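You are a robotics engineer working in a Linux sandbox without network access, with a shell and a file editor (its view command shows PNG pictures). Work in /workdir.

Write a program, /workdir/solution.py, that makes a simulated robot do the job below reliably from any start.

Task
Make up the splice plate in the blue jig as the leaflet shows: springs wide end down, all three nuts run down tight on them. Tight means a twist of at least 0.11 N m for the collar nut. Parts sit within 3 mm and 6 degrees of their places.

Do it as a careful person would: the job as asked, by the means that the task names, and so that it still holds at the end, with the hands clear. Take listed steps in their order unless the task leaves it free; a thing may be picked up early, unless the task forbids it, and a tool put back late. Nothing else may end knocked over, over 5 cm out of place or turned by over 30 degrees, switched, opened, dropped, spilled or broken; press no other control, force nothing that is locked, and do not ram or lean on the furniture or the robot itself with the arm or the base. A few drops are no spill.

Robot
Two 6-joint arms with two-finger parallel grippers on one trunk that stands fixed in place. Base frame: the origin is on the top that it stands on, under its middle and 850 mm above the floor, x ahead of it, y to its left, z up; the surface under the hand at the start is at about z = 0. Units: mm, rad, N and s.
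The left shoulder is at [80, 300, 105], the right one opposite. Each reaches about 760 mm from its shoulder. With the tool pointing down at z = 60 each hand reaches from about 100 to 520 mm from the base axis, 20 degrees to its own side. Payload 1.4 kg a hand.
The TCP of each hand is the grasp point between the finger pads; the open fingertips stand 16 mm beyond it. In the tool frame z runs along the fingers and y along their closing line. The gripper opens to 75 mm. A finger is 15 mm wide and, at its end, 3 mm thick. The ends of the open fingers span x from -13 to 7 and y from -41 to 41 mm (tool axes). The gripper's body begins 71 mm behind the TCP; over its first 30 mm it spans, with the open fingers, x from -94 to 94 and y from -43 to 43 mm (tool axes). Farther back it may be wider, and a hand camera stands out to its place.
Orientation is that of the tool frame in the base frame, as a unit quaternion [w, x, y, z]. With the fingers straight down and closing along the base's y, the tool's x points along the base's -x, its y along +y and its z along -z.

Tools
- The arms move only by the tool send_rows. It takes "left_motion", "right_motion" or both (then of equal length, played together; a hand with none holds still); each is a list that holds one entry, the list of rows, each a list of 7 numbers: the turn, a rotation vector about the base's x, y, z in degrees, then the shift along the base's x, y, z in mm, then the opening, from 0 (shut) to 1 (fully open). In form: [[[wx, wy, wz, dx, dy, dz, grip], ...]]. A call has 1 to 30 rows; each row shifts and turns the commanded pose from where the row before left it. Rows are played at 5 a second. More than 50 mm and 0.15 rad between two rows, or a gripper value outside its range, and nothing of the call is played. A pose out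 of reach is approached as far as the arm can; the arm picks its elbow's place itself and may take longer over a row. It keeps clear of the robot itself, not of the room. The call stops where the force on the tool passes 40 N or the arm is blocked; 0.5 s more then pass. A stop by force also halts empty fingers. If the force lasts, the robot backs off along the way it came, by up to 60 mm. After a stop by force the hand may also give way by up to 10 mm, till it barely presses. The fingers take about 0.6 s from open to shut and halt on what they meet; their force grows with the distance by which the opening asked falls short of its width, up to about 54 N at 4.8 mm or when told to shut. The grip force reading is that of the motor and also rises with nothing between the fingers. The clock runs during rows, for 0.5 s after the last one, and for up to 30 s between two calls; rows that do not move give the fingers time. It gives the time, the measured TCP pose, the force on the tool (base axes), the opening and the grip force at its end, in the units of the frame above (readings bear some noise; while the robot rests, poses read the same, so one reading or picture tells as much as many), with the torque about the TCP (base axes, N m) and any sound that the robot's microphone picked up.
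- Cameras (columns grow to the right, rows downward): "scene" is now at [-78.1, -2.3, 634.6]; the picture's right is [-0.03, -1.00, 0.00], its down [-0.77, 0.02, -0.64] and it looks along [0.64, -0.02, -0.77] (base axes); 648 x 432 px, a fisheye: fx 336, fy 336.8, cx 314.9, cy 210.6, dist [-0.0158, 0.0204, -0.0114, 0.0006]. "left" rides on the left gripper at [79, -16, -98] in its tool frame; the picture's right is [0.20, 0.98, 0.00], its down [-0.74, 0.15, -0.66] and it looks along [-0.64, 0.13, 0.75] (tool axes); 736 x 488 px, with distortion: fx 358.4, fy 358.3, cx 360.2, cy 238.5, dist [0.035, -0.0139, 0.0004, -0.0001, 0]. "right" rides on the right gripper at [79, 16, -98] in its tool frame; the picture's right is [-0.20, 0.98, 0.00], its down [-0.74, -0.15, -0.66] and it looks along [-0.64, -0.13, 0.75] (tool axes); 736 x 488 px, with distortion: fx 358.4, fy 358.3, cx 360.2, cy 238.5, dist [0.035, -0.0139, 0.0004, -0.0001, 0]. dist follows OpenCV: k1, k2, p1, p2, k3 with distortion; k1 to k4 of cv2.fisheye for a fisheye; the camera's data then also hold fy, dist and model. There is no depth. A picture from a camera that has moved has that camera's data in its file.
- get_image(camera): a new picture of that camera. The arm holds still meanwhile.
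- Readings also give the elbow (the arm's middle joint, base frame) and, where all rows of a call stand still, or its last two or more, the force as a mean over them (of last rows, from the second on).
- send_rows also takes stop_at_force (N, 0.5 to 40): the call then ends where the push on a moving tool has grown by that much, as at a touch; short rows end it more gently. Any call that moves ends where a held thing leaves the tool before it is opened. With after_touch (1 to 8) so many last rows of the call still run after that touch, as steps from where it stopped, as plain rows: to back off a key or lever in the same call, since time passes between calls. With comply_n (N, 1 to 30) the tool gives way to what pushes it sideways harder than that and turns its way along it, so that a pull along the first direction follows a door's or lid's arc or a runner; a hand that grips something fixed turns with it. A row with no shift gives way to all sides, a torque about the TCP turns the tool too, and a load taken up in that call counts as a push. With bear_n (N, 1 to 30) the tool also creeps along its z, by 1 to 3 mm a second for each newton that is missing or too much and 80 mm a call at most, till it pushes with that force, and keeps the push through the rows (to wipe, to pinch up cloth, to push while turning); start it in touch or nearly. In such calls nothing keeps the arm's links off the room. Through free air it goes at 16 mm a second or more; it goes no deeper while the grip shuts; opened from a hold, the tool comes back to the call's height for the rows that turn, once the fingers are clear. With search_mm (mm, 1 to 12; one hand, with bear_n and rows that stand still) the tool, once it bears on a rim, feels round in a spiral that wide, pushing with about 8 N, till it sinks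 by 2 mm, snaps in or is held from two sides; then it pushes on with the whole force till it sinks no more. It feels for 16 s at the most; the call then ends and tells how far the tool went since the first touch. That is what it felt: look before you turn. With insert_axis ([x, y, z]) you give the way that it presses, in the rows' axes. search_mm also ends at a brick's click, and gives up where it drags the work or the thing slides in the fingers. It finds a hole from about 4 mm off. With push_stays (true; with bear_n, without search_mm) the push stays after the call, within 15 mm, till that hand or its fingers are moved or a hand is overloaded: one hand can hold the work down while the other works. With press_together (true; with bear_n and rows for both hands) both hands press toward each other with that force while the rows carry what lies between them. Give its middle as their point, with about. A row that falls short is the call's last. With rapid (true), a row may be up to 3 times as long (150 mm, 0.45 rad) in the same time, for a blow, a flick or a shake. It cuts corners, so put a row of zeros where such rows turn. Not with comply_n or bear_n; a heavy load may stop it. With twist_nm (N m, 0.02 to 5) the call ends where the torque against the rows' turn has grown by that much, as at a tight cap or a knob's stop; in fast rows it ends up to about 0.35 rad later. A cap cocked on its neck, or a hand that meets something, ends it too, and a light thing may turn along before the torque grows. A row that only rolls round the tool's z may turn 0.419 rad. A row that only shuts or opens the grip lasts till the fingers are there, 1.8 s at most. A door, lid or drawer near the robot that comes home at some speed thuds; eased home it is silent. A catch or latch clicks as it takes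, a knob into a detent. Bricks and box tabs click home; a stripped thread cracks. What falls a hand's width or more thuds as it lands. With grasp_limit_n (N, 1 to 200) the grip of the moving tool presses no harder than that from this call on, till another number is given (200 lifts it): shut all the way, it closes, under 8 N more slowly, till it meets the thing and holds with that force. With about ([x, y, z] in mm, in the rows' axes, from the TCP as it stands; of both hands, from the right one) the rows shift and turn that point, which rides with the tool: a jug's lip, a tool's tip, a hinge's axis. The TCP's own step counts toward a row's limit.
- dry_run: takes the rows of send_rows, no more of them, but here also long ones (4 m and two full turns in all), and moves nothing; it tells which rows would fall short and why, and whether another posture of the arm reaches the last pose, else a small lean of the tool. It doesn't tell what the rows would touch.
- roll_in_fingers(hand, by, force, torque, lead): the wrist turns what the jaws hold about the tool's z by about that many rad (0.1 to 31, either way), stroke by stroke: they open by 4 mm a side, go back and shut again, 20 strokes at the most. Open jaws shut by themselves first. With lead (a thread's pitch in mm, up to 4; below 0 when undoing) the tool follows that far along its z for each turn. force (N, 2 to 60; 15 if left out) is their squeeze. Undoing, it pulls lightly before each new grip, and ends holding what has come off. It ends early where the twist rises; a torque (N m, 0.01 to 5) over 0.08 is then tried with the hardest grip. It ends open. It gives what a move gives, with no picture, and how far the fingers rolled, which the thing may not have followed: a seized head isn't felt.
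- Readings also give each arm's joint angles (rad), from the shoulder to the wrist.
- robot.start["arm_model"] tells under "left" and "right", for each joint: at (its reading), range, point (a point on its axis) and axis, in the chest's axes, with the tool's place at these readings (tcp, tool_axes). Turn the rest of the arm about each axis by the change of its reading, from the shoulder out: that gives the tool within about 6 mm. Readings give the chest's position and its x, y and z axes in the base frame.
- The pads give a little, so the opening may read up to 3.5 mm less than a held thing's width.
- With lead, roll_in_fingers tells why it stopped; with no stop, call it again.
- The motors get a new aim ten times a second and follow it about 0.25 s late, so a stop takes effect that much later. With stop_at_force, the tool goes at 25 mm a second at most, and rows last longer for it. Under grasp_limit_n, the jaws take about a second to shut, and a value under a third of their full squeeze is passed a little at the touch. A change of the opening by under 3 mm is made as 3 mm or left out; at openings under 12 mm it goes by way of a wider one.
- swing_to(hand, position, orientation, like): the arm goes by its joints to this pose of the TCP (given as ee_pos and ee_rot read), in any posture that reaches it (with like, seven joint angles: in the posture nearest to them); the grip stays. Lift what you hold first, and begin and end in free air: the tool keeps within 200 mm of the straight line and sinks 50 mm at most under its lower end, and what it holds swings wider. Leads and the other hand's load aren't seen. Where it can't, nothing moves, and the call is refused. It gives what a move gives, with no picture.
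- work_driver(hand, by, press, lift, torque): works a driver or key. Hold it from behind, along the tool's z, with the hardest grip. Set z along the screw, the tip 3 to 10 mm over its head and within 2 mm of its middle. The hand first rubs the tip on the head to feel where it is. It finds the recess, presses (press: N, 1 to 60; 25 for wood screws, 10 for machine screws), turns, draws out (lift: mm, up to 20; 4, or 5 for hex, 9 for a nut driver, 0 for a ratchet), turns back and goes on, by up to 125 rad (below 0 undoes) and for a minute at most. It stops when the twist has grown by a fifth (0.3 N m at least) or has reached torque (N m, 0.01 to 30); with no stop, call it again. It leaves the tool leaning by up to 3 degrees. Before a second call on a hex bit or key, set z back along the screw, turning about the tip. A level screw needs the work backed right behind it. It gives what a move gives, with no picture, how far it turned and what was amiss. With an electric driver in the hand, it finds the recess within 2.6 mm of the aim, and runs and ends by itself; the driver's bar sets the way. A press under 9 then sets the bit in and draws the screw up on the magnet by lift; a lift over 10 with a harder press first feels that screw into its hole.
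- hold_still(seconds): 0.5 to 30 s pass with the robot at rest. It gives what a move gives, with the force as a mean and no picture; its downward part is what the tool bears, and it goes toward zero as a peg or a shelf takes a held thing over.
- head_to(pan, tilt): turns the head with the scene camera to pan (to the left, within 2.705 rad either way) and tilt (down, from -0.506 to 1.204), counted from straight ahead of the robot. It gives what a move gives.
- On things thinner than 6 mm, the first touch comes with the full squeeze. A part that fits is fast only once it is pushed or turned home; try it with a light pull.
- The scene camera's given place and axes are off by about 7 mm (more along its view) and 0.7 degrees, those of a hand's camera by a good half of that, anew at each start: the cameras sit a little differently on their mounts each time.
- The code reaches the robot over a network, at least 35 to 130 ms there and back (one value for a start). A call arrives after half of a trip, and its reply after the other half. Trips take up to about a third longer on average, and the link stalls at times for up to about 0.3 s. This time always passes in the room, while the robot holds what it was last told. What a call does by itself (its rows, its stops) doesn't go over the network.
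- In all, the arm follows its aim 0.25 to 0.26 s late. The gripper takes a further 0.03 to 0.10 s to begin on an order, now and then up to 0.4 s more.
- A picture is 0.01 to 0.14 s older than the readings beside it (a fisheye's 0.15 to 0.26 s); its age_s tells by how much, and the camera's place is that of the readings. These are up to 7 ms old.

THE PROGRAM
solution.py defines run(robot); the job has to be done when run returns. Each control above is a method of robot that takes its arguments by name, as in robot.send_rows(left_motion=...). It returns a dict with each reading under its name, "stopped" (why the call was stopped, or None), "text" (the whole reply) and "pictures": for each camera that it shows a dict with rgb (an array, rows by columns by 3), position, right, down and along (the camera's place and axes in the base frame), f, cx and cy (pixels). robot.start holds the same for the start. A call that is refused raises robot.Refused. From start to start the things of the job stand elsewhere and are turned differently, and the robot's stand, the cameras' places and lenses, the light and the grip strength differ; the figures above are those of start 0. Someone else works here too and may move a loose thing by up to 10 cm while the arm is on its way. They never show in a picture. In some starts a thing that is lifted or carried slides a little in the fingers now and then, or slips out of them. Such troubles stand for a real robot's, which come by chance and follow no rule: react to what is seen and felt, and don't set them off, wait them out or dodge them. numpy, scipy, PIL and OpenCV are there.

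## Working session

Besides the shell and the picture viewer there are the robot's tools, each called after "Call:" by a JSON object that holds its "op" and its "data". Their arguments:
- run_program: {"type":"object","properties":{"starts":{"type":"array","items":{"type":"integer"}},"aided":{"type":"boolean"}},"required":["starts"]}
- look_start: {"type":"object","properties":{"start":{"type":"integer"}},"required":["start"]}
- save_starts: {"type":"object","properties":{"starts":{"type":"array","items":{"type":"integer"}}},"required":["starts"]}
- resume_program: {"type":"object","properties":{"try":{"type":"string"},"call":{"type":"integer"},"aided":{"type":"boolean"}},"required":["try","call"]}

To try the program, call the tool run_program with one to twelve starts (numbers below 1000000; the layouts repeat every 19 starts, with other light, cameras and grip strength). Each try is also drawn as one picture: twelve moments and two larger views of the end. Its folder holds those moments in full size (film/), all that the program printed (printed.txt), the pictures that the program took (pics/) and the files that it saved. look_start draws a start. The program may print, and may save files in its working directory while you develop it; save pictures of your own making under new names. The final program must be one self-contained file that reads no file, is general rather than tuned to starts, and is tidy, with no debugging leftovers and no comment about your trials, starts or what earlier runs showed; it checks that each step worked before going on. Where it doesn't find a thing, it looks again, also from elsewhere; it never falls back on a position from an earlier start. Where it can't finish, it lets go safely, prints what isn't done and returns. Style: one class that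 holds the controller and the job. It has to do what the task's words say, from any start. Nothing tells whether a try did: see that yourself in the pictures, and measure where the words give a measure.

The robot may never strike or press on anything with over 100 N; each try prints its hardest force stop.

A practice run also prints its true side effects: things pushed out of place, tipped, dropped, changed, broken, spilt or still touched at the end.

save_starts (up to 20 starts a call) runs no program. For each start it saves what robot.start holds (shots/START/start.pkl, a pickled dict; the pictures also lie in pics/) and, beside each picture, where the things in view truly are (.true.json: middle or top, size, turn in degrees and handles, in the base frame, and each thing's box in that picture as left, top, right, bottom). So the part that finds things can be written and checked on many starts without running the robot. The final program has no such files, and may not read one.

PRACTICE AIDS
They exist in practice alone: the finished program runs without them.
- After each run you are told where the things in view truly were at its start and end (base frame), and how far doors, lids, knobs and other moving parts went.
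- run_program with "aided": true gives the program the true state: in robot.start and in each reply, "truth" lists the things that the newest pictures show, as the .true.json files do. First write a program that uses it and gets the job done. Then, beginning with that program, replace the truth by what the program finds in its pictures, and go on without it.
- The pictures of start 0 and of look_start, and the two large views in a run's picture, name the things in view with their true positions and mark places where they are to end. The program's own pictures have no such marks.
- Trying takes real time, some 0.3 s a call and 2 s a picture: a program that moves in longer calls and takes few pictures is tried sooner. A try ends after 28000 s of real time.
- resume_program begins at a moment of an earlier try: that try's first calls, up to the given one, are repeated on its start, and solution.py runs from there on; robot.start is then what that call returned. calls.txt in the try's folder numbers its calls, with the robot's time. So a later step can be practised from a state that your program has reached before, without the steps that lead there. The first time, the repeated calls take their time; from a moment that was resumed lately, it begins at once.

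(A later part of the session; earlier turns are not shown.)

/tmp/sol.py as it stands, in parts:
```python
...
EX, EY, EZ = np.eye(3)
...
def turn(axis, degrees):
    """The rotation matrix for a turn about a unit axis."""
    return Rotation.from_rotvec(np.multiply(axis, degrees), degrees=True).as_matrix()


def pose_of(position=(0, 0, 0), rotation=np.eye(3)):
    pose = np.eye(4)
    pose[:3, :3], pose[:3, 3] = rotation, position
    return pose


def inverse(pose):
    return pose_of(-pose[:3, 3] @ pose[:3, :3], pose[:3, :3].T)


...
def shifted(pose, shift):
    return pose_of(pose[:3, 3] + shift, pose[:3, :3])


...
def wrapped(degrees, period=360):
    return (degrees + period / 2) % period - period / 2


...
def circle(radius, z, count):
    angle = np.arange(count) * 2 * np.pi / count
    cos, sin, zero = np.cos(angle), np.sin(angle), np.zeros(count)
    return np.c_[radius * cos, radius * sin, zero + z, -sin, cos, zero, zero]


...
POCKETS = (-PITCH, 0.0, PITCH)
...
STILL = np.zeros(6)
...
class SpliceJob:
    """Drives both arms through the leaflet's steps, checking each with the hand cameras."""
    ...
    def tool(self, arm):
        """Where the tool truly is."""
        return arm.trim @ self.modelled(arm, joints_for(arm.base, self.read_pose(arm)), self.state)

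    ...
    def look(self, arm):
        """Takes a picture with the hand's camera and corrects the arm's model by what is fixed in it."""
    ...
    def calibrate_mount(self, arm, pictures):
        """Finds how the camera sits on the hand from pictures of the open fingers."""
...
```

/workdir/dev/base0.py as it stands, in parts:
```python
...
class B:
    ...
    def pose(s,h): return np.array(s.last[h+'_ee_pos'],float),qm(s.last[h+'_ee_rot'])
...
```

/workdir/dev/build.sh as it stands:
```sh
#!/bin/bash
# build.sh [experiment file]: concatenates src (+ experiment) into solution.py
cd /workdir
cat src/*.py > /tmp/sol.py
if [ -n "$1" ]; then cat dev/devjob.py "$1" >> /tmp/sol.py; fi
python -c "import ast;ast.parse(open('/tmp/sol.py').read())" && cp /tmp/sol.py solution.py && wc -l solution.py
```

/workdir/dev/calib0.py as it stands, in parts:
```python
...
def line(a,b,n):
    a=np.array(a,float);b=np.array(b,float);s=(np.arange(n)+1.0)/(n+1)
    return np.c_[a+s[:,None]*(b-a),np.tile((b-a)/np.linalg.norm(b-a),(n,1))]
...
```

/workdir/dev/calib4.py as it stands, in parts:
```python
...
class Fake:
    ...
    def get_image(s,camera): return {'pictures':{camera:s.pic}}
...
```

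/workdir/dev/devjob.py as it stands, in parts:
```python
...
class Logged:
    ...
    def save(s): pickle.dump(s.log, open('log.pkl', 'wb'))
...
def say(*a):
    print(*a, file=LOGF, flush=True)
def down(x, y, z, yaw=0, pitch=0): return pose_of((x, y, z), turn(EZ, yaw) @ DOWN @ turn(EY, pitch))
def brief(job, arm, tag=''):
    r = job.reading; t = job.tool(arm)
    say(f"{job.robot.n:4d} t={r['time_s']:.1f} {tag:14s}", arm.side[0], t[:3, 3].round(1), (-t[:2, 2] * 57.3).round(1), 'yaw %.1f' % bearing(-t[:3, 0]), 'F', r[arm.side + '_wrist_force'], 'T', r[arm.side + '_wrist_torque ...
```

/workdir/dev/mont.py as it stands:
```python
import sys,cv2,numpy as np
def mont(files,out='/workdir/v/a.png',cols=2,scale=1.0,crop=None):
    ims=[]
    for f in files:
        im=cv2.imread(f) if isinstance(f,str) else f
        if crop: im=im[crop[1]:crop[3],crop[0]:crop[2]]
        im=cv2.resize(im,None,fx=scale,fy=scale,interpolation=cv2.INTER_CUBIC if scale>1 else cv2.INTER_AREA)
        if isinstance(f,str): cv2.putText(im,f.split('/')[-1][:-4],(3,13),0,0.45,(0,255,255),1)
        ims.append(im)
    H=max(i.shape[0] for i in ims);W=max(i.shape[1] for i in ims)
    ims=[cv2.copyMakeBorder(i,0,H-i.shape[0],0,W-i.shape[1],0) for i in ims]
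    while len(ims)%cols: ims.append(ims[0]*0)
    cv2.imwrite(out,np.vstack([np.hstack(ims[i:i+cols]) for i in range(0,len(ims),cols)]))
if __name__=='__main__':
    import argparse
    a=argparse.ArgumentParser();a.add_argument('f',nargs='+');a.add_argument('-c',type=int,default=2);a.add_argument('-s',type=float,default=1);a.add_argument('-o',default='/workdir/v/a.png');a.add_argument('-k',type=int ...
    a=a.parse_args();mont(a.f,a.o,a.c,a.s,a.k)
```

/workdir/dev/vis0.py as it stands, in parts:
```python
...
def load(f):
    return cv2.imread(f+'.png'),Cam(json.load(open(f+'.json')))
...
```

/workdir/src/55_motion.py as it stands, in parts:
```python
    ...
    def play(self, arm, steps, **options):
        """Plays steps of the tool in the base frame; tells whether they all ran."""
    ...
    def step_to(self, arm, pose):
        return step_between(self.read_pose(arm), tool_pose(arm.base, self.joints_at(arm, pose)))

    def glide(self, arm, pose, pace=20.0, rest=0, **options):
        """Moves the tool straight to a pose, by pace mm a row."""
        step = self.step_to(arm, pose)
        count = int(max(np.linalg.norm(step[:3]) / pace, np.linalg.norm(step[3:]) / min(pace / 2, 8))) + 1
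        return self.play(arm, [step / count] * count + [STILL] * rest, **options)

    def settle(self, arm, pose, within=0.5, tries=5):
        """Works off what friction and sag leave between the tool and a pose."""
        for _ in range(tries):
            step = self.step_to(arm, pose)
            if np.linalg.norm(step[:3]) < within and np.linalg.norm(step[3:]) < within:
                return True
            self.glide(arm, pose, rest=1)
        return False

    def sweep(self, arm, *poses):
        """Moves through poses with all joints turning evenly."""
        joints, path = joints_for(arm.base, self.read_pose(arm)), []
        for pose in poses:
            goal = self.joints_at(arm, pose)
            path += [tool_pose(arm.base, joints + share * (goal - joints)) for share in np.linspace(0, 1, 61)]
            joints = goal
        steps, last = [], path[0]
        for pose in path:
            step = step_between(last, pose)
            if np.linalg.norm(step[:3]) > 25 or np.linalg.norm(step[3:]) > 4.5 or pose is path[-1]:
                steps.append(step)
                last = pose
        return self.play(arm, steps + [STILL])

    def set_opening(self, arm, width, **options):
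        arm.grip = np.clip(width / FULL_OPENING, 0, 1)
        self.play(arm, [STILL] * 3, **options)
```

Call:
{"op": "run_program", "data": {"starts": [0,7], "aided": true}}

```text
start 0: the program ran to its end; ended at 242 s after 231 calls; force stops 0; side effects: none; picture: runs/007_start0/film.png
truly, at the start (base frame, mm): splice plate middle [280.0, 393.0, 27.0], turned -90.0 degrees; bare bolt middle [224.0, 330.0, 38.0], turned 135.0 degrees; dished washer middle [280.0, -155.0, 23.0], turned -90.0 degrees; cone spring middle [344.0, -168.0, 23.0], turned -151.0 degrees; bare bolt middle [206.0, 414.0, 38.0], turned -150.0 degrees; dished washer middle [280.0, -220.0, 23.0], turned -90.0 degrees; cone spring middle [369.0, -224.0, 23.0], turned 128.0 degrees; bare bolt middle [210.0, 212.0, 38.0], turned 118.0 degrees; dished washer middle [280.0, -285.0, 23.0], turned -90.0 degrees; cone spring middle [350.0, -285.0, 23.0], turned -90.0 degrees; collar nut middle [315.0, -95.0, 19.0], turned 154.0 degrees; collar nut middle [420.0, -220.0, 19.0], turned -90.0 degrees; collar nut middle [232.0, -313.0, 19.0], turned 175.0 degrees; bolt jig middle [280.0, 100.0, 24.0], turned -90.0 degrees; green kit board middle [375.0, 100.0, 12.0], turned -90.0 degrees; leaflet middle [473.0, 100.0, 145.0], turned -90.0 degrees
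truly, at the end (base frame, mm): splice plate middle [280.0, 393.0, 27.0], turned -90.0 degrees; bare bolt middle [224.0, 330.0, 38.0], turned 135.0 degrees; dished washer middle [280.0, -155.0, 23.0], turned -90.0 degrees; cone spring middle [344.0, -168.0, 23.0], turned -151.0 degrees; bare bolt middle [206.0, 414.0, 38.0], turned -150.0 degrees; dished washer middle [280.0, -220.0, 23.0], turned -90.0 degrees; cone spring middle [369.0, -224.0, 23.0], turned 128.0 degrees; bare bolt middle [210.0, 212.0, 38.0], turned 118.0 degrees; dished washer middle [280.0, -285.0, 23.0], turned -90.0 degrees; cone spring middle [350.0, -285.0, 23.0], turned -90.0 degrees; collar nut middle [315.0, -95.0, 19.0], turned 154.0 degrees; collar nut middle [420.0, -220.0, 19.0], turned -90.0 degrees; collar nut middle [232.0, -313.0, 19.0], turned 175.0 degrees; bolt jig middle [280.0, 100.0, 24.0], turned -90.0 degrees; green kit board middle [375.0, 100.0, 12.0], turned -90.0 degrees; ring spanner middle [246.0, -553.0, 4.0], turned -78.0 degrees

start 7: the program ran to its end; ended at 243 s after 231 calls; force stops 0; side effects: none; picture: runs/007_start7/film.png
truly, at the start (base frame, mm): splice plate middle [280.0, 343.0, 27.0], turned -90.0 degrees; bare bolt middle [435.0, 292.0, 38.0], turned -88.0 degrees; dished washer middle [280.0, -205.0, 23.0], turned -90.0 degrees; cone spring middle [337.0, -143.0, 23.0], turned 93.0 degrees; bare bolt middle [195.0, 385.0, 38.0], turned -173.0 degrees; dished washer middle [280.0, -270.0, 23.0], turned -90.0 degrees; cone spring middle [345.0, -255.0, 23.0], turned 76.0 degrees; bare bolt middle [200.0, 312.0, 38.0], turned -67.0 degrees; dished washer middle [280.0, -335.0, 23.0], turned -90.0 degrees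; cone spring middle [372.0, -373.0, 23.0], turned -47.0 degrees; collar nut middle [209.0, -32.0, 19.0], turned -27.0 degrees; collar nut middle [395.0, -274.0, 19.0], turned 38.0 degrees; collar nut middle [432.0, -372.0, 19.0], turned -34.0 degrees; bolt jig middle [280.0, 50.0, 24.0], turned -90.0 degrees; green kit board middle [375.0, 50.0, 12.0], turned -90.0 degrees; leaflet middle [473.0, 50.0, 145.0], turned -90.0 degrees
truly, at the end (base frame, mm): splice plate middle [280.0, 343.0, 27.0], turned -90.0 degrees; bare bolt middle [435.0, 292.0, 38.0], turned -88.0 degrees; dished washer middle [280.0, -205.0, 23.0], turned -90.0 degrees; cone spring middle [337.0, -143.0, 23.0], turned 93.0 degrees; bare bolt middle [195.0, 385.0, 38.0], turned -173.0 degrees; dished washer middle [280.0, -270.0, 23.0], turned -90.0 degrees; cone spring middle [345.0, -255.0, 23.0], turned 76.0 degrees; bare bolt middle [200.0, 312.0, 38.0], turned -67.0 degrees; dished washer middle [280.0, -335.0, 23.0], turned -90.0 degrees; cone spring middle [372.0, -373.0, 23.0], turned -47.0 degrees; collar nut middle [209.0, -32.0, 19.0], turned -27.0 degrees; collar nut middle [395.0, -274.0, 19.0], turned 38.0 degrees; collar nut middle [432.0, -372.0, 19.0], turned -34.0 degrees; bolt jig middle [280.0, 50.0, 24.0], turned -90.0 degrees; green kit board middle [375.0, 50.0, 12.0], turned -90.0 degrees; ring spanner middle [246.0, -603.0, 4.0], turned -78.0 degrees
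```

```bash
cd /workdir; cat > dev/plot.py <<'EOF'
import cv2,numpy as np
def plot(series,w=1500,h=220,marks=(),title='',lim=None):
    im=np.full((h,w,3),255,np.uint8); a=np.concatenate([np.ravel(s) for s in series]); lo,hi=lim or (a.min(),a.max()); n=len(series[0])
    X=lambda i:int(40+(w-50)*i/max(n-1,1)); Y=lambda v:int(h-10-(h-20)*(v-lo)/(hi-lo+1e-9))
    st=10**np.floor(np.log10((hi-lo)/1.5+1e-9))
    for g in np.arange(np.ceil(lo/st),hi/st+.01)*st: cv2.line(im,(40,Y(g)),(w,Y(g)),(225,225,225)); cv2.putText(im,'%g'%round(g,4),(0,Y(g)+4),0,.35,(0,0,0))
    for i,t in marks: cv2.line(im,(X(i),0),(X(i),h),(180,180,180)); cv2.putText(im,t,(X(i)+2,22),0,.35,(0,100,0))
    for s,c in zip(series,[(200,0,0),(0,0,255),(0,160,0),(0,0,0),(200,0,200)]):
        p=np.array([(X(i),Y(v)) for i,v in enumerate(s)]); cv2.polylines(im,[p],False,c,1,cv2.LINE_AA)
        for q in p: cv2.circle(im,tuple(map(int,q)),2,c,-1)
    cv2.putText(im,title,(45,10),0,.4,(0,0,0)); return im
EOF
python - <<'EOF'
import sys; sys.path.insert(0,'/workdir/dev')
from plot import *; import pickle
ims=[]
for s,pi in [(0,0),(7,1)]:
    o=[x for x in pickle.load(open(f'/workdir/runs/007_start{s}/out.pkl','rb')) if x[0]==pi]
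    C=np.array([x[2] for x in o]); M=np.array([x[3] for x in o]); marks=[(i,x[1]) for i,x in enumerate(o) if i==0 or x[1]!=o[i-1][1]]
    for k in range(3): ims.append(plot([C[:,k],M[:,k]],marks=marks,title=f'start {s} pose {pi} axis {k} (blue cmd, red measured)'))
cv2.imwrite('/workdir/v/a.png',np.vstack(ims))
EOF
```

```text
(no output)
```

View /workdir/v/a.png

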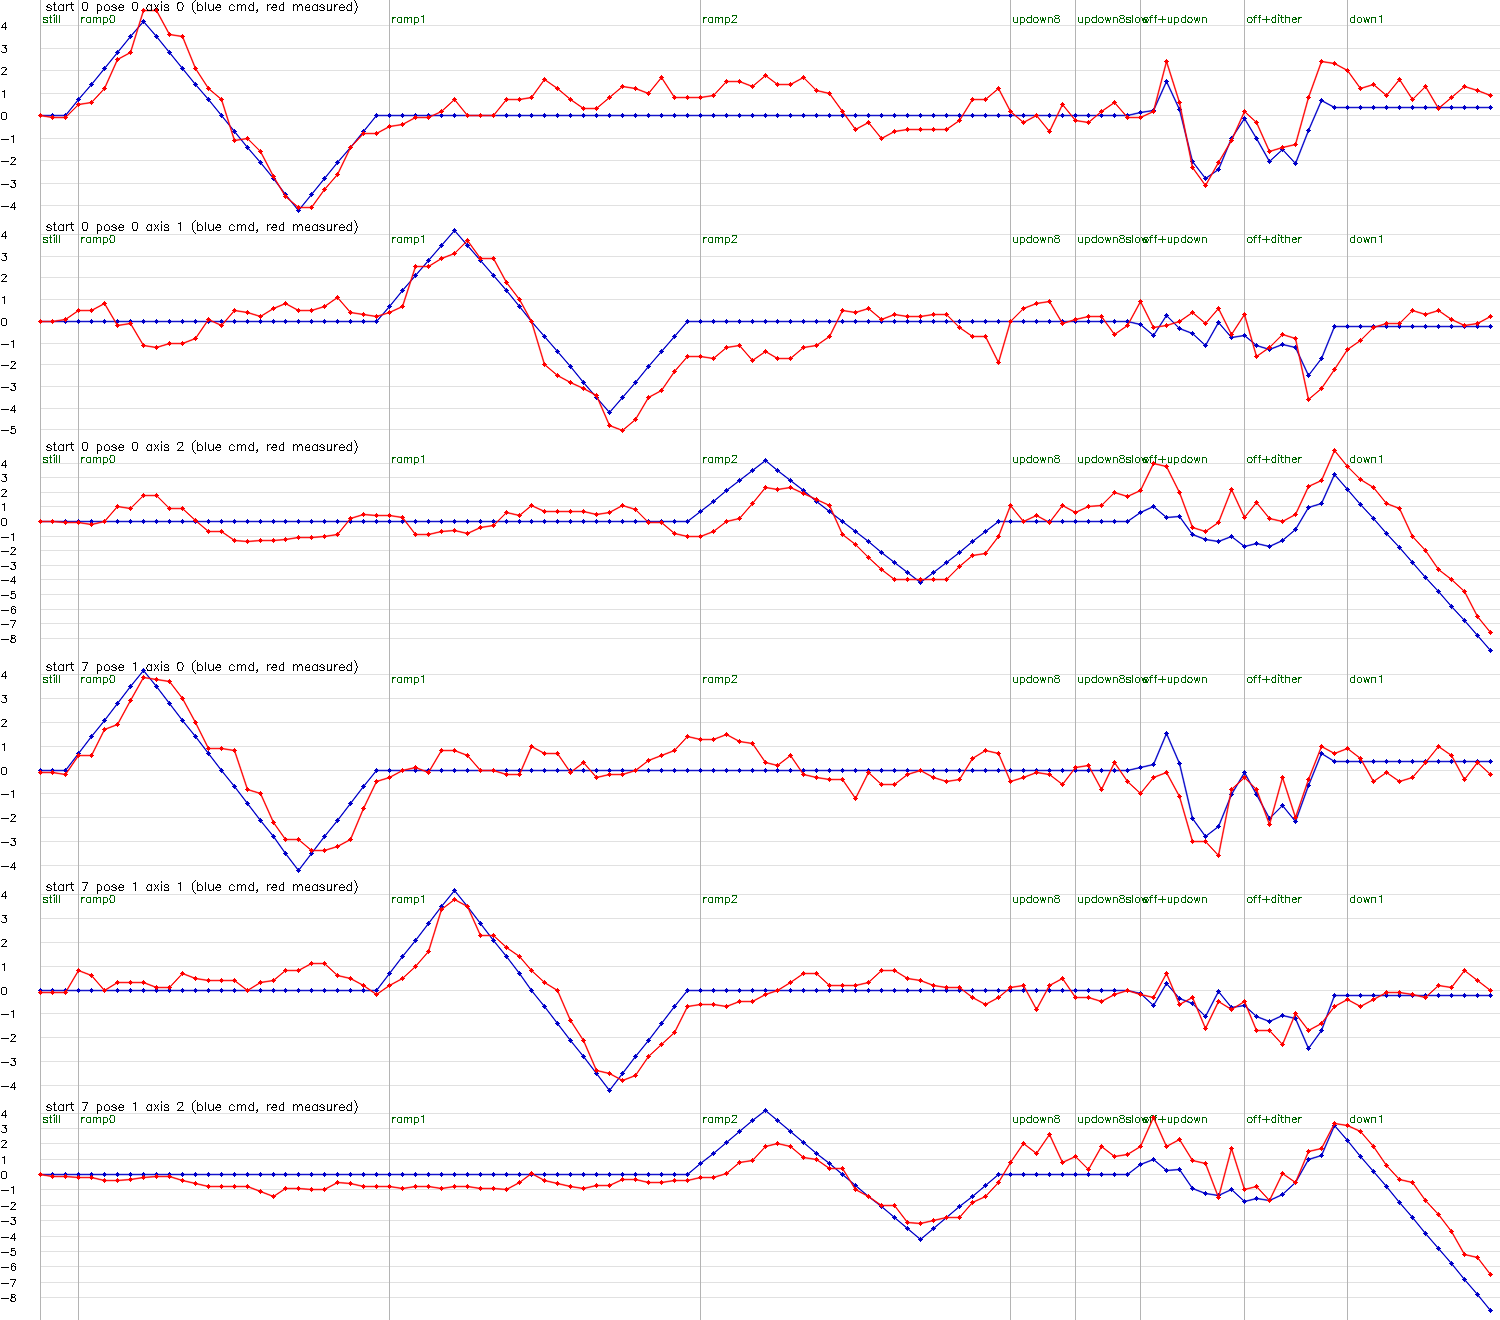

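```bash
cd /workdir; python - <<'EOF'
p='/workdir/src/55_motion.py'; s=open(p).read()
a=s.index("    def settle("); b=s.index("    def sweep(")
s=s[:a]+'''    def settle(self, arm, pose, within=0.7, tries=5):
        """Works off what friction and sag leave between the tool and a pose."""
        for _ in range(tries):
            step = self.step_to(arm, pose)
            miss = max(np.linalg.norm(step[:3] * [1, 1, 0.6]), 1.5 * np.linalg.norm(step[3:]))
            if miss < within:
                break
            if miss > 8:
                self.glide(arm, pose, 8, rest=1)
            else:
                self.play(arm, [step * max(0.55, 1 - 1 / miss), STILL])

'''+s[b:]
open(p,'w').write(s)
EOF
cat >> dev/devjob.py <<'EOF'
def checkpoint(job, tag):
    job.play(job.arms[0], [STILL])
    d = {k: v for k, v in job.__dict__.items() if k != 'robot'}
    pickle.dump(d, open(f'ck_{tag}.pkl', 'wb')); say('CHECKPOINT', tag, job.robot.n + getattr(job, 'n0', 0)); job.robot.save()
def restore(R, path):
    job = SpliceJob.__new__(SpliceJob); job.__dict__.update(pickle.load(open(path, 'rb'))); job.robot = R; job.reading = R.start; return job
def note(job): say('    ', [l for l in job.reading['text'].split('\n') if not l.startswith(('left_', 'right_', 'time_s', 'chest', 'head', 'truth'))])
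EOF
cat > dev/e3.py <<'EOF'
def run(robot):
    R = Logged(robot); job = SpliceJob(R)
    try: main(R, job)
    except Exception: traceback.print_exc()
    R.save()
def main(R, job):
    T0 = R.start['truth']
    J = np.array([t for t in T0 if t['name'] == 'bolt jig'][0]['centre'][:2] + [0.]); job.J = J
    job.stand = pose_of(-J)
    def things(name, T=None): return [(np.array(t['centre']) - J, t['yaw'], t['tilt']) for t in (T or R.tr) if t['name'] == name]
    def near(name, p): return min(things(name), key=lambda b: np.linalg.norm(b[0] - p))
    L, Rr = job.arms
    for a in job.arms: say(job.calibrate_mount(a, [R.start['pictures'][a.side]]))
    job.sweep(Rr, down(-60, -500, 180, -20))
    for p in [down(40, 60, 150, 0), down(10, 30, 140, -60), down(20, 130, 140, 50), down(20, 260, 150, 0)]:
        job.sweep(L, p); v = job.look(L); L.calibrated |= v.anchored[0] > .45; brief(job, L, 'cal %.2f' % v.anchored[0])
    bolts = sorted(things('bare bolt', T0), key=lambda b: b[0][1])
    for (c, yaw, tilt), y in zip(bolts, POCKETS):
        g = wrapped(yaw - 90, 180)
        job.set_opening(L, 36)
        job.sweep(L, down(c[0], c[1], 140, g)); job.glide(L, down(c[0], c[1], 95, g), rest=1); job.look(L)
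        c = near('bare bolt', c)[0]
        job.glide(L, down(c[0], c[1], 56, g), 10); job.settle(L, down(c[0], c[1], 56, g)); brief(job, L, 'at')
        job.set_opening(L, 0, grasp_limit_n=45); brief(job, L, 'shut')
        job.glide(L, down(c[0], c[1], 140, g), 12); brief(job, L, 'up')
        job.sweep(L, down(0, y, 140, 0)); job.glide(L, down(0, y, 115, 0), 10)
        for z in (46, 39):
            v = job.look(L); b = near('bare bolt', v.tool[:3, 3]); say('truth', b)
            held = inverse(v.tool) @ pose_of(b[0] - [0, 0, 26], turn(EZ, wrapped(b[1] - 90, 180)))
            goal = pose_of((0, y, z)) @ inverse(held)
            job.glide(L, goal, 8); job.settle(L, goal); brief(job, L, 'hover')
        v = job.look(L); b = near('bare bolt', v.tool[:3, 3]); say('truth', b)
        job.play(L, [STILL] * 2, bear_n=8, search_mm=3); brief(job, L, 'search'); note(job)
        v = job.look(L); b = near('bare bolt', v.tool[:3, 3]); say('truth', b)
        job.set_opening(L, 30); brief(job, L, 'open')
        job.glide(L, shifted(job.tool(L), [0, 0, 60]), 12); job.look(L); say('truth', things('bare bolt'))
    checkpoint(job, 'bolts')
    job.set_opening(L, 70)
    g = -90
    job.sweep(L, down(0, 100, 140, 0), down(0, 293, 140, g)); job.look(L)
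    job.glide(L, down(0, 293, 70, g), 15); job.look(L)
    job.glide(L, down(0, 293, 36, g), 8); job.settle(L, down(0, 293, 36, g)); brief(job, L, 'at plate')
    job.set_opening(L, 0, grasp_limit_n=200); brief(job, L, 'shut')
    job.glide(L, down(0, 293, 125, g), 8, rest=2); brief(job, L, 'up'); job.look(L); say('truth', things('splice plate'))
    job.sweep(L, down(-45, 0, 125, g)); job.settle(L, down(-45, 0, 115, g)); job.look(L); brief(job, L, 'aside'); say('truth', things('splice plate'))
    top = max(b[0][2] for b in things('bare bolt')) + 26; say(top)
    for z in (top + 12, top + 3):
        v = job.look(L); b = near('splice plate', v.tool[:3, 3]); say('truth', b)
        held = inverse(v.tool) @ pose_of(b[0] - [0, 0, 3], turn(EZ, wrapped(b[1] - 90, 180)))
        goal = pose_of((0, 0, z)) @ inverse(held)
        job.glide(L, goal, 8); job.settle(L, goal); brief(job, L, 'hover')
    job.look(L); say('truth', things('splice plate'))
    checkpoint(job, 'platehover')
    job.play(L, [STILL] * 2, bear_n=6, search_mm=3); brief(job, L, 'search'); note(job)
    job.look(L); say('truth', things('splice plate'))
    R.get_image(camera='scene'); say(things('bare bolt'))
    checkpoint(job, 'plate')
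EOF
dev/build.sh dev/e3.py
```

```text
697 solution.py
```

Call:
{"op": "run_program", "data": {"starts": [0,7], "aided": true}}

```text
start 0: the program ran to its end; ended at 220 s after 128 calls; force stops 0; side effects: sp plate is still touched; picture: runs/008_start0/film.png
truly, at the start (base frame, mm): splice plate middle [280.0, 393.0, 27.0], turned -90.0 degrees; bare bolt middle [224.0, 330.0, 38.0], turned 135.0 degrees; dished washer middle [280.0, -155.0, 23.0], turned -90.0 degrees; cone spring middle [344.0, -168.0, 23.0], turned -151.0 degrees; bare bolt middle [206.0, 414.0, 38.0], turned -150.0 degrees; dished washer middle [280.0, -220.0, 23.0], turned -90.0 degrees; cone spring middle [369.0, -224.0, 23.0], turned 128.0 degrees; bare bolt middle [210.0, 212.0, 38.0], turned 118.0 degrees; dished washer middle [280.0, -285.0, 23.0], turned -90.0 degrees; cone spring middle [350.0, -285.0, 23.0], turned -90.0 degrees; collar nut middle [315.0, -95.0, 19.0], turned 154.0 degrees; collar nut middle [420.0, -220.0, 19.0], turned -90.0 degrees; collar nut middle [232.0, -313.0, 19.0], turned 175.0 degrees; bolt jig middle [280.0, 100.0, 24.0], turned -90.0 degrees; green kit board middle [375.0, 100.0, 12.0], turned -90.0 degrees; leaflet middle [473.0, 100.0, 145.0], turned -90.0 degrees
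truly, at the end (base frame, mm): splice plate middle [281.0, 97.0, 62.0], turned -89.0 degrees; bare bolt middle [280.0, 100.0, 52.0], turned 90.0 degrees; dished washer middle [280.0, -155.0, 23.0], turned -90.0 degrees; cone spring middle [344.0, -168.0, 23.0], turned -151.0 degrees; bare bolt middle [350.0, 199.0, 18.0], turned -93.0 degrees; dished washer middle [280.0, -220.0, 23.0], turned -90.0 degrees; cone spring middle [369.0, -224.0, 23.0], turned 128.0 degrees; bare bolt middle [281.0, -2.0, 56.0], turned 90.0 degrees; dished washer middle [280.0, -285.0, 23.0], turned -90.0 degrees; cone spring middle [350.0, -285.0, 23.0], turned -90.0 degrees; collar nut middle [315.0, -95.0, 19.0], turned 154.0 degrees; collar nut middle [420.0, -220.0, 19.0], turned -90.0 degrees; collar nut middle [232.0, -313.0, 19.0], turned 175.0 degrees; bolt jig middle [280.0, 100.0, 24.0], turned -90.0 degrees; green kit board middle [375.0, 100.0, 12.0], turned -90.0 degrees; leaflet middle [473.0, 100.0, 145.0], turned -90.0 degrees
truly, parts that move: sprung washer slides from 0 (shut) to 18 (open) mm: -0 at the start, -0 to -0 on the way, -0 at the end

start 7: the program ran to its end; ended at 234 s after 140 calls; force stops 0; side effects: sp plate is still touched; picture: runs/008_start7/film.png
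truly, at the start (base frame, mm): splice plate middle [280.0, 343.0, 27.0], turned -90.0 degrees; bare bolt middle [435.0, 292.0, 38.0], turned -88.0 degrees; dished washer middle [280.0, -205.0, 23.0], turned -90.0 degrees; cone spring middle [337.0, -143.0, 23.0], turned 93.0 degrees; bare bolt middle [195.0, 385.0, 38.0], turned -173.0 degrees; dished washer middle [280.0, -270.0, 23.0], turned -90.0 degrees; cone spring middle [345.0, -255.0, 23.0], turned 76.0 degrees; bare bolt middle [200.0, 312.0, 38.0], turned -67.0 degrees; dished washer middle [280.0, -335.0, 23.0], turned -90.0 degrees; cone spring middle [372.0, -373.0, 23.0], turned -47.0 degrees; collar nut middle [209.0, -32.0, 19.0], turned -27.0 degrees; collar nut middle [395.0, -274.0, 19.0], turned 38.0 degrees; collar nut middle [432.0, -372.0, 19.0], turned -34.0 degrees; bolt jig middle [280.0, 50.0, 24.0], turned -90.0 degrees; green kit board middle [375.0, 50.0, 12.0], turned -90.0 degrees; leaflet middle [473.0, 50.0, 145.0], turned -90.0 degrees
truly, at the end (base frame, mm): splice plate middle [279.0, 53.0, 85.0], turned -91.0 degrees; bare bolt middle [330.0, -44.0, 27.0], turned -68.0 degrees; dished washer middle [280.0, -205.0, 23.0], turned -90.0 degrees; cone spring middle [287.0, -153.0, 23.0], turned 106.0 degrees; bare bolt middle [280.0, 150.0, 52.0], turned -90.0 degrees; dished washer middle [280.0, -270.0, 23.0], turned -90.0 degrees; cone spring middle [318.0, -263.0, 23.0], turned 50.0 degrees; bare bolt middle [280.0, 47.0, 56.0], turned -92.0 degrees; dished washer middle [280.0, -335.0, 23.0], turned -90.0 degrees; cone spring middle [373.0, -542.0, 13.0], turned 14.0 degrees; collar nut middle [209.0, -32.0, 19.0], turned -27.0 degrees; collar nut middle [387.0,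 -434.0, 7.0], turned 34.0 degrees; bolt jig middle [280.0, 50.0, 24.0], turned -90.0 degrees; green kit board middle [375.0, 50.0, 12.0], turned -90.0 degrees; ring spanner middle [246.0, -603.0, 4.0], turned -78.0 degrees; marker pen middle [330.0, -590.0, 9.0], turned -65.0 degrees
truly, parts that move: flange nut turns from 0 (shut) to 3703 (open) degrees: 0 at the start, 0 to 0 on the way, 0 at the end
```

```bash
cd /workdir; for s in 0 7; do cat runs/008_start$s/dev.txt | sed 's/array//g' | cut -c1-330 | tail -n +7; done
```

```text
  16 t=24.6 at             l [-69.6 111.7  56. ] [0.  0.1] yaw 28.1 F [1.6, -0.2, 0.3] T [0.0, 0.08, -0.02] w 35.9 0.2 
  17 t=26.4 shut           l [-69.2 112.3  55.5] [-0.2 -0. ] yaw 28.4 F [2.8, -1.0, -0.2] T [-0.01, 0.02, -0.01] w 10.7 38.4 
  18 t=28.6 up             l [-67.  110.8 138.9] [-1.   0.3] yaw 28.0 F [0.0, 0.7, -2.8] T [-0.07, -0.05, 0.01] w 10.7 38.1 
truth (([ -2., -95.,  74.]), 87.0, 4)
  27 t=38.2 hover          l [   1.6 -101.2  110.4] [ 1.4 -1.7] yaw 2.9 F [2.7, -3.2, 1.4] T [-0.02, 0.01, -0.04] w 10.5 40.5 
truth (([   0., -100.,   70.]), 90.0, 4)
  31 t=41.1 hover          l [   2.6 -101.8  105.6] [ 0.9 -1.8] yaw 3.1 F [1.3, -1.5, -0.1] T [0.01, 0.05, 0.01] w 10.5 40.0 
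truth (([  1., -99.,  66.]), 90.0, 4)
  33 t=58.6 search         l [  -0.3 -100.8   97.4] [ 1.7 -1. ] yaw 3.5 F [2.3, -2.7, 8.2] T [0.12, 0.07, 0.0] w 10.5 41.3 
     ["left joints allow a turn about the tool's z of: [3.142, -1.047]", 'the left tool went since the first touch: [-0.4, -0.3, -1.8]']
truth (([ -1., -98.,  60.]), 89.0, 6)
  35 t=60.1 open           l [   3.2 -100.    95.4] [ 1.7 -1. ] yaw 4.0 F [-1.3, 0.2, 1.2] T [-0.03, 0.02, 0.03] w 29.6 0.1 
truth [(([-56., 230.,  38.]), 135.0, 0), (([-74., 314.,  38.]), -150.0, 0), (([   0., -102.,   56.]), 90.0, 18)]
  42 t=70.0 at             l [-56.3 230.   56.9] [ 0.1 -0.2] yaw 44.6 F [0.0, 0.2, 1.4] T [0.03, 0.05, 0.02] w 35.7 0.1 
  43 t=71.9 shut           l [-55.2 229.8  55.7] [-0.2 -0.1] yaw 44.3 F [0.5, 0.1, 0.7] T [0.01, -0.02, 0.03] w 10.7 39.5 
  44 t=74.1 up             l [-52.8 231.3 136.9] [-1.1 -0.4] yaw 44.5 F [-0.8, -0.2, -2.6] T [0.03, -0.02, 0.01] w 10.7 39.2 
truth (([-7.,  3., 95.]), 90.0, 1)
  51 t=82.6 hover          l [ 1.1  0.5 90.5] [ 1.3 -0.7] yaw 0.3 F [-0.3, 1.0, -0.8] T [0.02, 0.02, 0.03] w 10.7 39.3 
truth (([ 0.,  0., 72.]), 90.0, 1)
  54 t=84.5 hover          l [ 1.7 -0.1 83.8] [ 1.  -0.5] yaw 0.1 F [-0.2, -1.2, 1.7] T [0.06, 0.05, 0.04] w 10.7 39.4 
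truth (([ 0.,  0., 65.]), 90.0, 1)
  56 t=102.6 search         l [ 0.7 -1.8 70. ] [ 1.6 -1. ] yaw -0.6 F [3.3, 0.5, 10.6] T [-0.08, 0.01, -0.05] w 10.7 39.2 
     ["left joints allow a turn about the tool's z of: [2.967, -1.396]", 'the left tool went since the first touch: [-0.2, -0.7, -0.1]']
truth (([ 0., -1., 52.]), 90.0, 1)
  58 t=104.2 open           l [ 3.7 -3.1 66.7] [ 0.9 -0.3] yaw -0.6 F [-1.0, 1.8, -0.1] T [0.0, 0.04, -0.03] w 29.6 0.2 
truth [(([ 0.,  0., 52.]), 90.0, 0), (([-74., 314.,  38.]), -150.0, 0), (([   0., -102.,   56.]), 90.0, 18)]
  70 t=119.0 at             l [-74.8 313.4  55.5] [-0. -0.] yaw -59.9 F [0.5, 0.8, -0.9] T [-0.02, -0.08, -0.04] w 35.7 0.0 
  71 t=121.0 shut           l [-75.1 313.9  55.6] [-0. -0.] yaw -59.7 F [-0.3, -0.2, 0.0] T [0.01, -0.01, -0.03] w 10.7 38.5 
  72 t=123.2 up             l [-72.4 315.4 139.6] [-0.5 -0.3] yaw -59.7 F [-2.9, -1.3, -2.6] T [0.03, -0.04, 0.03] w 10.7 38.3 
truth (([  1., 100.,  98.]), -90.0, 1)
  76 t=129.2 hover          l [ -2.6 100.3  90.8] [0.1 0.2] yaw 0.1 F [-0.4, 0.6, 1.3] T [0.02, 0.05, -0.03] w 10.7 38.3 
truth (([  0., 100.,  72.]), -90.0, 1)
  83 t=135.0 hover          l [ -1.6 100.2  83.1] [0.  0.3] yaw 0.2 F [-0.7, 1.2, -1.5] T [-0.04, -0.04, -0.03] w 10.7 38.2 
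truth (([  0., 100.,  65.]), -90.0, 1)
  85 t=152.7 search         l [ -3.5 100.4  78.6] [ 0.5 -0.5] yaw -0.1 F [3.9, 1.1, 8.2] T [-0.04, 0.04, 0.02] w 10.7 38.8 
     ["left joints allow a turn about the tool's z of: [2.618, -1.745]", 'the left tool went since the first touch: [-0.3, -0.5, -0.1]']
truth (([ -3., 101.,  61.]), -90.0, 2)
  87 t=154.2 open           l [ -2.9 100.3  76.7] [ 0.4 -0.5] yaw -0.1 F [1.6, 0.4, 3.0] T [0.01, 0.07, -0.03] w 29.6 0.0 
truth [(([ 0.,  0., 52.]), 90.0, 0), (([70., 99., 18.]), -93.0, 90), (([   0., -102.,   56.]), 90.0, 18)]
CHECKPOINT bolts 90
 101 t=171.7 at plate       l [  1.  292.3  36.3] [-0.3  0.1] yaw -89.8 F [0.8, 0.3, 0.1] T [-0.03, -0.04, -0.05] w 69.7 0.1 
 102 t=173.1 shut           l [ -0.7 292.4  36.3] [0.2 0.1] yaw -89.6 F [-0.4, 1.1, 0.2] T [-0.05, -0.13, -0.01] w 47.9 54.3 
 103 t=176.5 up             l [  0.3 291.6 121.1] [0.6 0.6] yaw -89.6 F [1.0, -0.1, -8.2] T [0.06, -0.02, 0.0] w 47.9 54.0 
truth [(([  1., 291., 112.]), -90.0, 1)]
 108 t=181.8 aside          l [-45.1  -1.2 115.4] [ 0.2 -0.1] yaw -89.6 F [-0.2, -1.3, -3.3] T [0.03, 0.05, -0.03] w 47.9 53.7 
truth [(([-45.,  -2., 105.]), -90.0, 1)]
82.0
truth (([-45.,  -2., 105.]), -90.0, 1)
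 115 t=188.8 hover          l [  0.1   0.  107.2] [ 0.1 -0.1] yaw -89.7 F [0.3, -0.2, -5.2] T [-0.04, 0.04, 0.01] w 47.9 54.1 
truth (([ 2.,  1., 97.]), -90.0, 1)
 122 t=195.1 hover          l [-0.6 -0.9 97.7] [-0.3 -0.1] yaw -89.2 F [2.8, -2.0, -4.0] T [-0.02, 0.03, -0.04] w 47.9 53.8 
truth [(([ 0., -1., 88.]), -89.0, 1)]
CHECKPOINT platehover 124
 125 t=219.2 search         l [ 0.6 -4.3 72.7] [-0.1  0. ] yaw -89.1 F [-1.6, 2.4, 3.2] T [-0.41, 0.0, -0.13] w 47.9 54.2 
     ["left joints allow a turn about the tool's z of: [1.396, -2.793]", 'the left tool went since the first touch: [1.0, -0.4, 0.0]']
truth [(([ 1., -3., 62.]), -89.0, 11)]
[(([ 0.,  0., 52.]), 90.0, 1), (([70., 99., 18.]), -93.0, 90), (([   1., -102.,   56.]), 90.0, 19)]
CHECKPOINT plate 128
  15 t=24.4 at             l [155.  242.1  56.2] [-0.2 -0.1] yaw 2.3 F [3.2, 0.2, 0.8] T [-0.02, 0.0, -0.03] w 36.1 0.0 
  16 t=26.4 shut           l [155.7 241.9  56.2] [-0.6  0.1] yaw 2.4 F [5.4, 0.7, 2.5] T [0.05, 0.05, 0.0] w 10.6 41.1 
  17 t=28.3 up             l [160.4 241.7 140.2] [-1.1  0.1] yaw 2.3 F [-5.9, -0.4, -3.6] T [0.01, -0.05, 0.02] w 10.6 41.1 
truth (([  43., -139.,  134.]), -90.0, 16)
  26 t=44.1 hover          l [ -8.7 -91.5  78.9] [-8.4 10.3] yaw 1.5 F [-0.3, 0.2, -1.8] T [0.02, 0.01, 0.01] w 10.6 41.1 
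truth (([ -5., -91.,  60.]), -112.0, 36)
  33 t=51.1 hover          l [  -5.2 -100.1   82.7] [-11.6   5.8] yaw 23.2 F [-3.1, 4.5, -2.3] T [0.01, -0.01, -0.04] w 10.6 41.1 
truth (([  2., -99.,  67.]), -89.0, 37)
  35 t=66.8 search         l [  6.  -93.3  60.4] [-13.3   6.3] yaw 23.2 F [1.1, 0.1, 4.2] T [0.05, -0.12, 0.02] w 10.6 41.5 stopped in row 2 (left hand): it sank and bears again, or is held from two sides; the commanded pose is now the measured one
     ["left joints allow a turn about the tool's z of: [3.491, -0.698]", 'the left tool went since the first touch: [12.4, 5.9, -15.8]', 'hardest press of base, trunk or arm so far: 47 N', 'stops so far: 1', 'stopped in row 2 (left hand): it sank and bears again, or is held from two sides; the commanded pose is now the measured 
truth (([ 15., -92.,  47.]), -80.0, 52)
  37 t=68.3 open           l [  6.9 -92.9  61.2] [-13.3   6.8] yaw 23.2 F [-1.1, 2.4, 0.6] T [-0.04, -0.06, 0.02] w 29.6 0.1 
truth [(([ 49., -94.,  27.]), -68.0, 69), (([-85., 335.,  38.]), -173.0, 0), (([-80., 262.,  38.]), -67.0, 0)]
  49 t=83.4 at             l [-78.9 262.7  55.5] [-0.2  0.1] yaw 23.4 F [-1.8, -1.9, -0.4] T [-0.02, 0.01, 0.04] w 35.7 0.1 
  50 t=85.4 shut           l [-78.8 262.8  55. ] [0.1 0. ] yaw 23.3 F [0.1, 0.0, -0.2] T [0.01, -0.01, 0.03] w 10.6 41.7 
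  51 t=87.6 up             l [-76.3 261.4 139.4] [-0.8 -0.2] yaw 22.7 F [-1.6, 0.2, -2.0] T [-0.01, -0.03, -0.03] w 10.3 43.3 
truth (([-4., -1., 74.]), -95.0, 2)
  59 t=96.9 hover          l [  3.4  -0.1 113.1] [ 0.6 -0.3] yaw 5.2 F [1.3, -1.2, -0.2] T [0.0, -0.07, -0.01] w 10.3 43.0 
truth (([ 1.,  1., 72.]), -90.0, 2)
  65 t=101.8 hover          l [  3.4  -0.3 106.2] [ 0.4 -0.5] yaw 5.3 F [-0.3, 1.2, -0.6] T [0.02, -0.06, -0.03] w 10.3 42.7 
truth (([ 1.,  1., 65.]), -90.0, 2)
  67 t=119.4 search         l [ 3.4 -1.4 96.7] [ 2.3 -0.4] yaw 6.4 F [2.1, -3.1, 10.7] T [0.21, 0.11, -0.03] w 10.6 44.4 
     ["left joints allow a turn about the tool's z of: [2.967, -1.222]", 'the left tool went since the first touch: [-0.1, -2.9, -2.8]', 'hardest press of base, trunk or arm so far: 47 N', 'stops so far: 1']
truth (([ 0.,  0., 59.]), -95.0, 9)
  69 t=120.9 open           l [ 7.3 -1.  93.8] [ 0.9 -0.9] yaw 6.4 F [1.0, -1.5, 0.6] T [0.04, 0.05, -0.01] w 29.6 0.1 
truth [(([ 49., -94.,  27.]), -68.0, 69), (([-85., 335.,  38.]), -173.0, 0), (([ 0., -3., 56.]), -92.0, 17)]
  81 t=136.6 at             l [-84.1 334.4  56.3] [-0.3  0. ] yaw -83.0 F [-0.3, 1.8, 1.7] T [-0.01, 0.01, -0.06] w 35.7 0.2 
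  82 t=138.4 shut           l [-85.1 334.1  55.9] [0.  0.1] yaw -82.9 F [0.4, 0.0, 0.0] T [-0.01, -0.02, 0.01] w 10.6 38.9 
  83 t=140.4 up             l [-82.9 336.6 139.2] [-0.7 -0.1] yaw -82.4 F [-0.5, -1.8, -2.7] T [0.01, -0.08, 0.06] w 10.6 39.6 
truth (([  1., 100.,  99.]), -90.0, 1)
  92 t=151.9 hover          l [ -0.5 100.2  91.4] [0.  0.1] yaw 0.9 F [-0.7, 1.0, -1.4] T [0.0, 0.01, 0.06] w 10.6 39.0 
truth (([  0., 100.,  72.]), -89.0, 1)
  96 t=154.8 hover          l [ 0.1 99.8 83.1] [ 0.2 -0.3] yaw -0.1 F [-3.0, 1.7, -2.3] T [0.01, 0.03, 0.07] w 10.6 39.2 
truth (([  0., 100.,  64.]), -90.0, 1)
  98 t=172.9 search         l [ -0.3 101.1  70.2] [0.2 0.1] yaw -0.8 F [2.6, -2.3, 9.5] T [0.08, 0.03, 0.0] w 10.6 39.0 
     ["left joints allow a turn about the tool's z of: [2.793, -1.571]", 'the left tool went since the first touch: [-0.8, -0.1, -0.5]', 'hardest press of base, trunk or arm so far: 47 N', 'stops so far: 1']
truth (([  0., 100.,  52.]), -90.0, 1)
 100 t=174.5 open           l [-0.3 99.8 69.5] [0.  0.4] yaw -1.0 F [-0.1, -0.4, 1.5] T [0.0, 0.0, -0.02] w 29.6 0.0 
truth [(([ 50., -94.,  27.]), -68.0, 69), (([  0., 100.,  52.]), -90.0, 0), (([ 0., -3., 56.]), -92.0, 17)]
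CHECKPOINT bolts 103
 113 t=191.0 at plate       l [  0.1 292.6  35.2] [-0.1  0.1] yaw -89.7 F [-1.1, -0.5, 0.2] T [0.02, -0.04, -0.02] w 69.5 0.1 
 114 t=192.4 shut           l [ -0.6 292.7  35.5] [-0.1  0.1] yaw -89.7 F [3.1, -0.7, 0.8] T [-0.06, 0.19, 0.01] w 47.9 56.8 
 115 t=195.8 up             l [ -0.3 290.9 121.9] [0.5 0.7] yaw -89.7 F [-0.4, 0.7, -7.6] T [0.07, -0.09, 0.0] w 47.9 57.5 
truth [(([  0., 291., 114.]), -90.0, 1)]
 120 t=201.1 aside          l [-43.7  -0.4 115. ] [-0.2 -0.4] yaw -89.6 F [0.9, -0.1, -3.1] T [-0.02, 0.04, -0.06] w 47.9 56.9 
truth [(([-43.,  -1., 105.]), -90.0, 2)]
82.0
truth (([-43.,  -1., 105.]), -90.0, 2)
 127 t=208.2 hover          l [ -0.8  -0.3 106.7] [-0.4 -0.4] yaw -89.9 F [0.9, -0.9, -6.1] T [-0.06, 0.01, 0.02] w 47.9 57.4 
truth (([ 0.,  0., 96.]), -90.0, 1)
 134 t=214.4 hover          l [-1.5  1.1 97.6] [-0.4 -0.6] yaw -89.7 F [1.5, -2.8, -4.4] T [-0.05, 0.04, 0.0] w 47.9 57.5 
truth [(([ 0.,  0., 88.]), -90.0, 2)]
CHECKPOINT platehover 136
 137 t=232.7 search         l [-1.4  3.5 93.6] [-0.8  1.3] yaw -90.7 F [-0.4, -2.6, 2.9] T [-0.1, 0.0, 0.03] w 47.9 56.9 
     ["left joints allow a turn about the tool's z of: [1.396, -2.793]", 'the left tool went since the first touch: [0.7, 0.3, -0.5]', 'hardest press of base, trunk or arm so far: 47 N', 'stops so far: 1']
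truth [(([-1.,  3., 85.]), -91.0, 1)]
[(([ 50., -94.,  27.]), -68.0, 69), (([  0., 100.,  52.]), -90.0, 0), (([ 0., -3., 56.]), -92.0, 17)]
CHECKPOINT plate 140
```

```bash
cd /workdir
python - <<'EOF'
import sys; sys.path.insert(0,'/workdir/dev')
from lib import *
def crop(f,x,y,r):
    im=cv2.imread(f+'.png'); M=np.array([[1,0,-(x-r)],[0,1,-(y-r)]],float)*(370/(2*r)); o=cv2.warpAffine(im,M,(370,370),flags=cv2.INTER_CUBIC); return (255*(o/255)**.8).astype(np.uint8)
P='runs/003_start0/pics/'; Q='runs/006_start0/pics/'
mont([crop(Q+'055_left',365,190,65),crop(Q+'033_left',365,195,65),crop(P+'011_left',632,148,80),crop(Q+'074_left',365,190,80),
crop(P+'032_right',657,62,50),crop(P+'030_right',112,122,48),crop(P+'032_right',315,48,60),crop(P+'030_right',512,165,55),
crop(P+'035_right',140,88,62),crop(P+'035_right',320,100,56),crop(P+'032_right',465,170,48),crop(P+'026_left',164,92,40)],cols=4)
EOF
```

```text
(no output)
```

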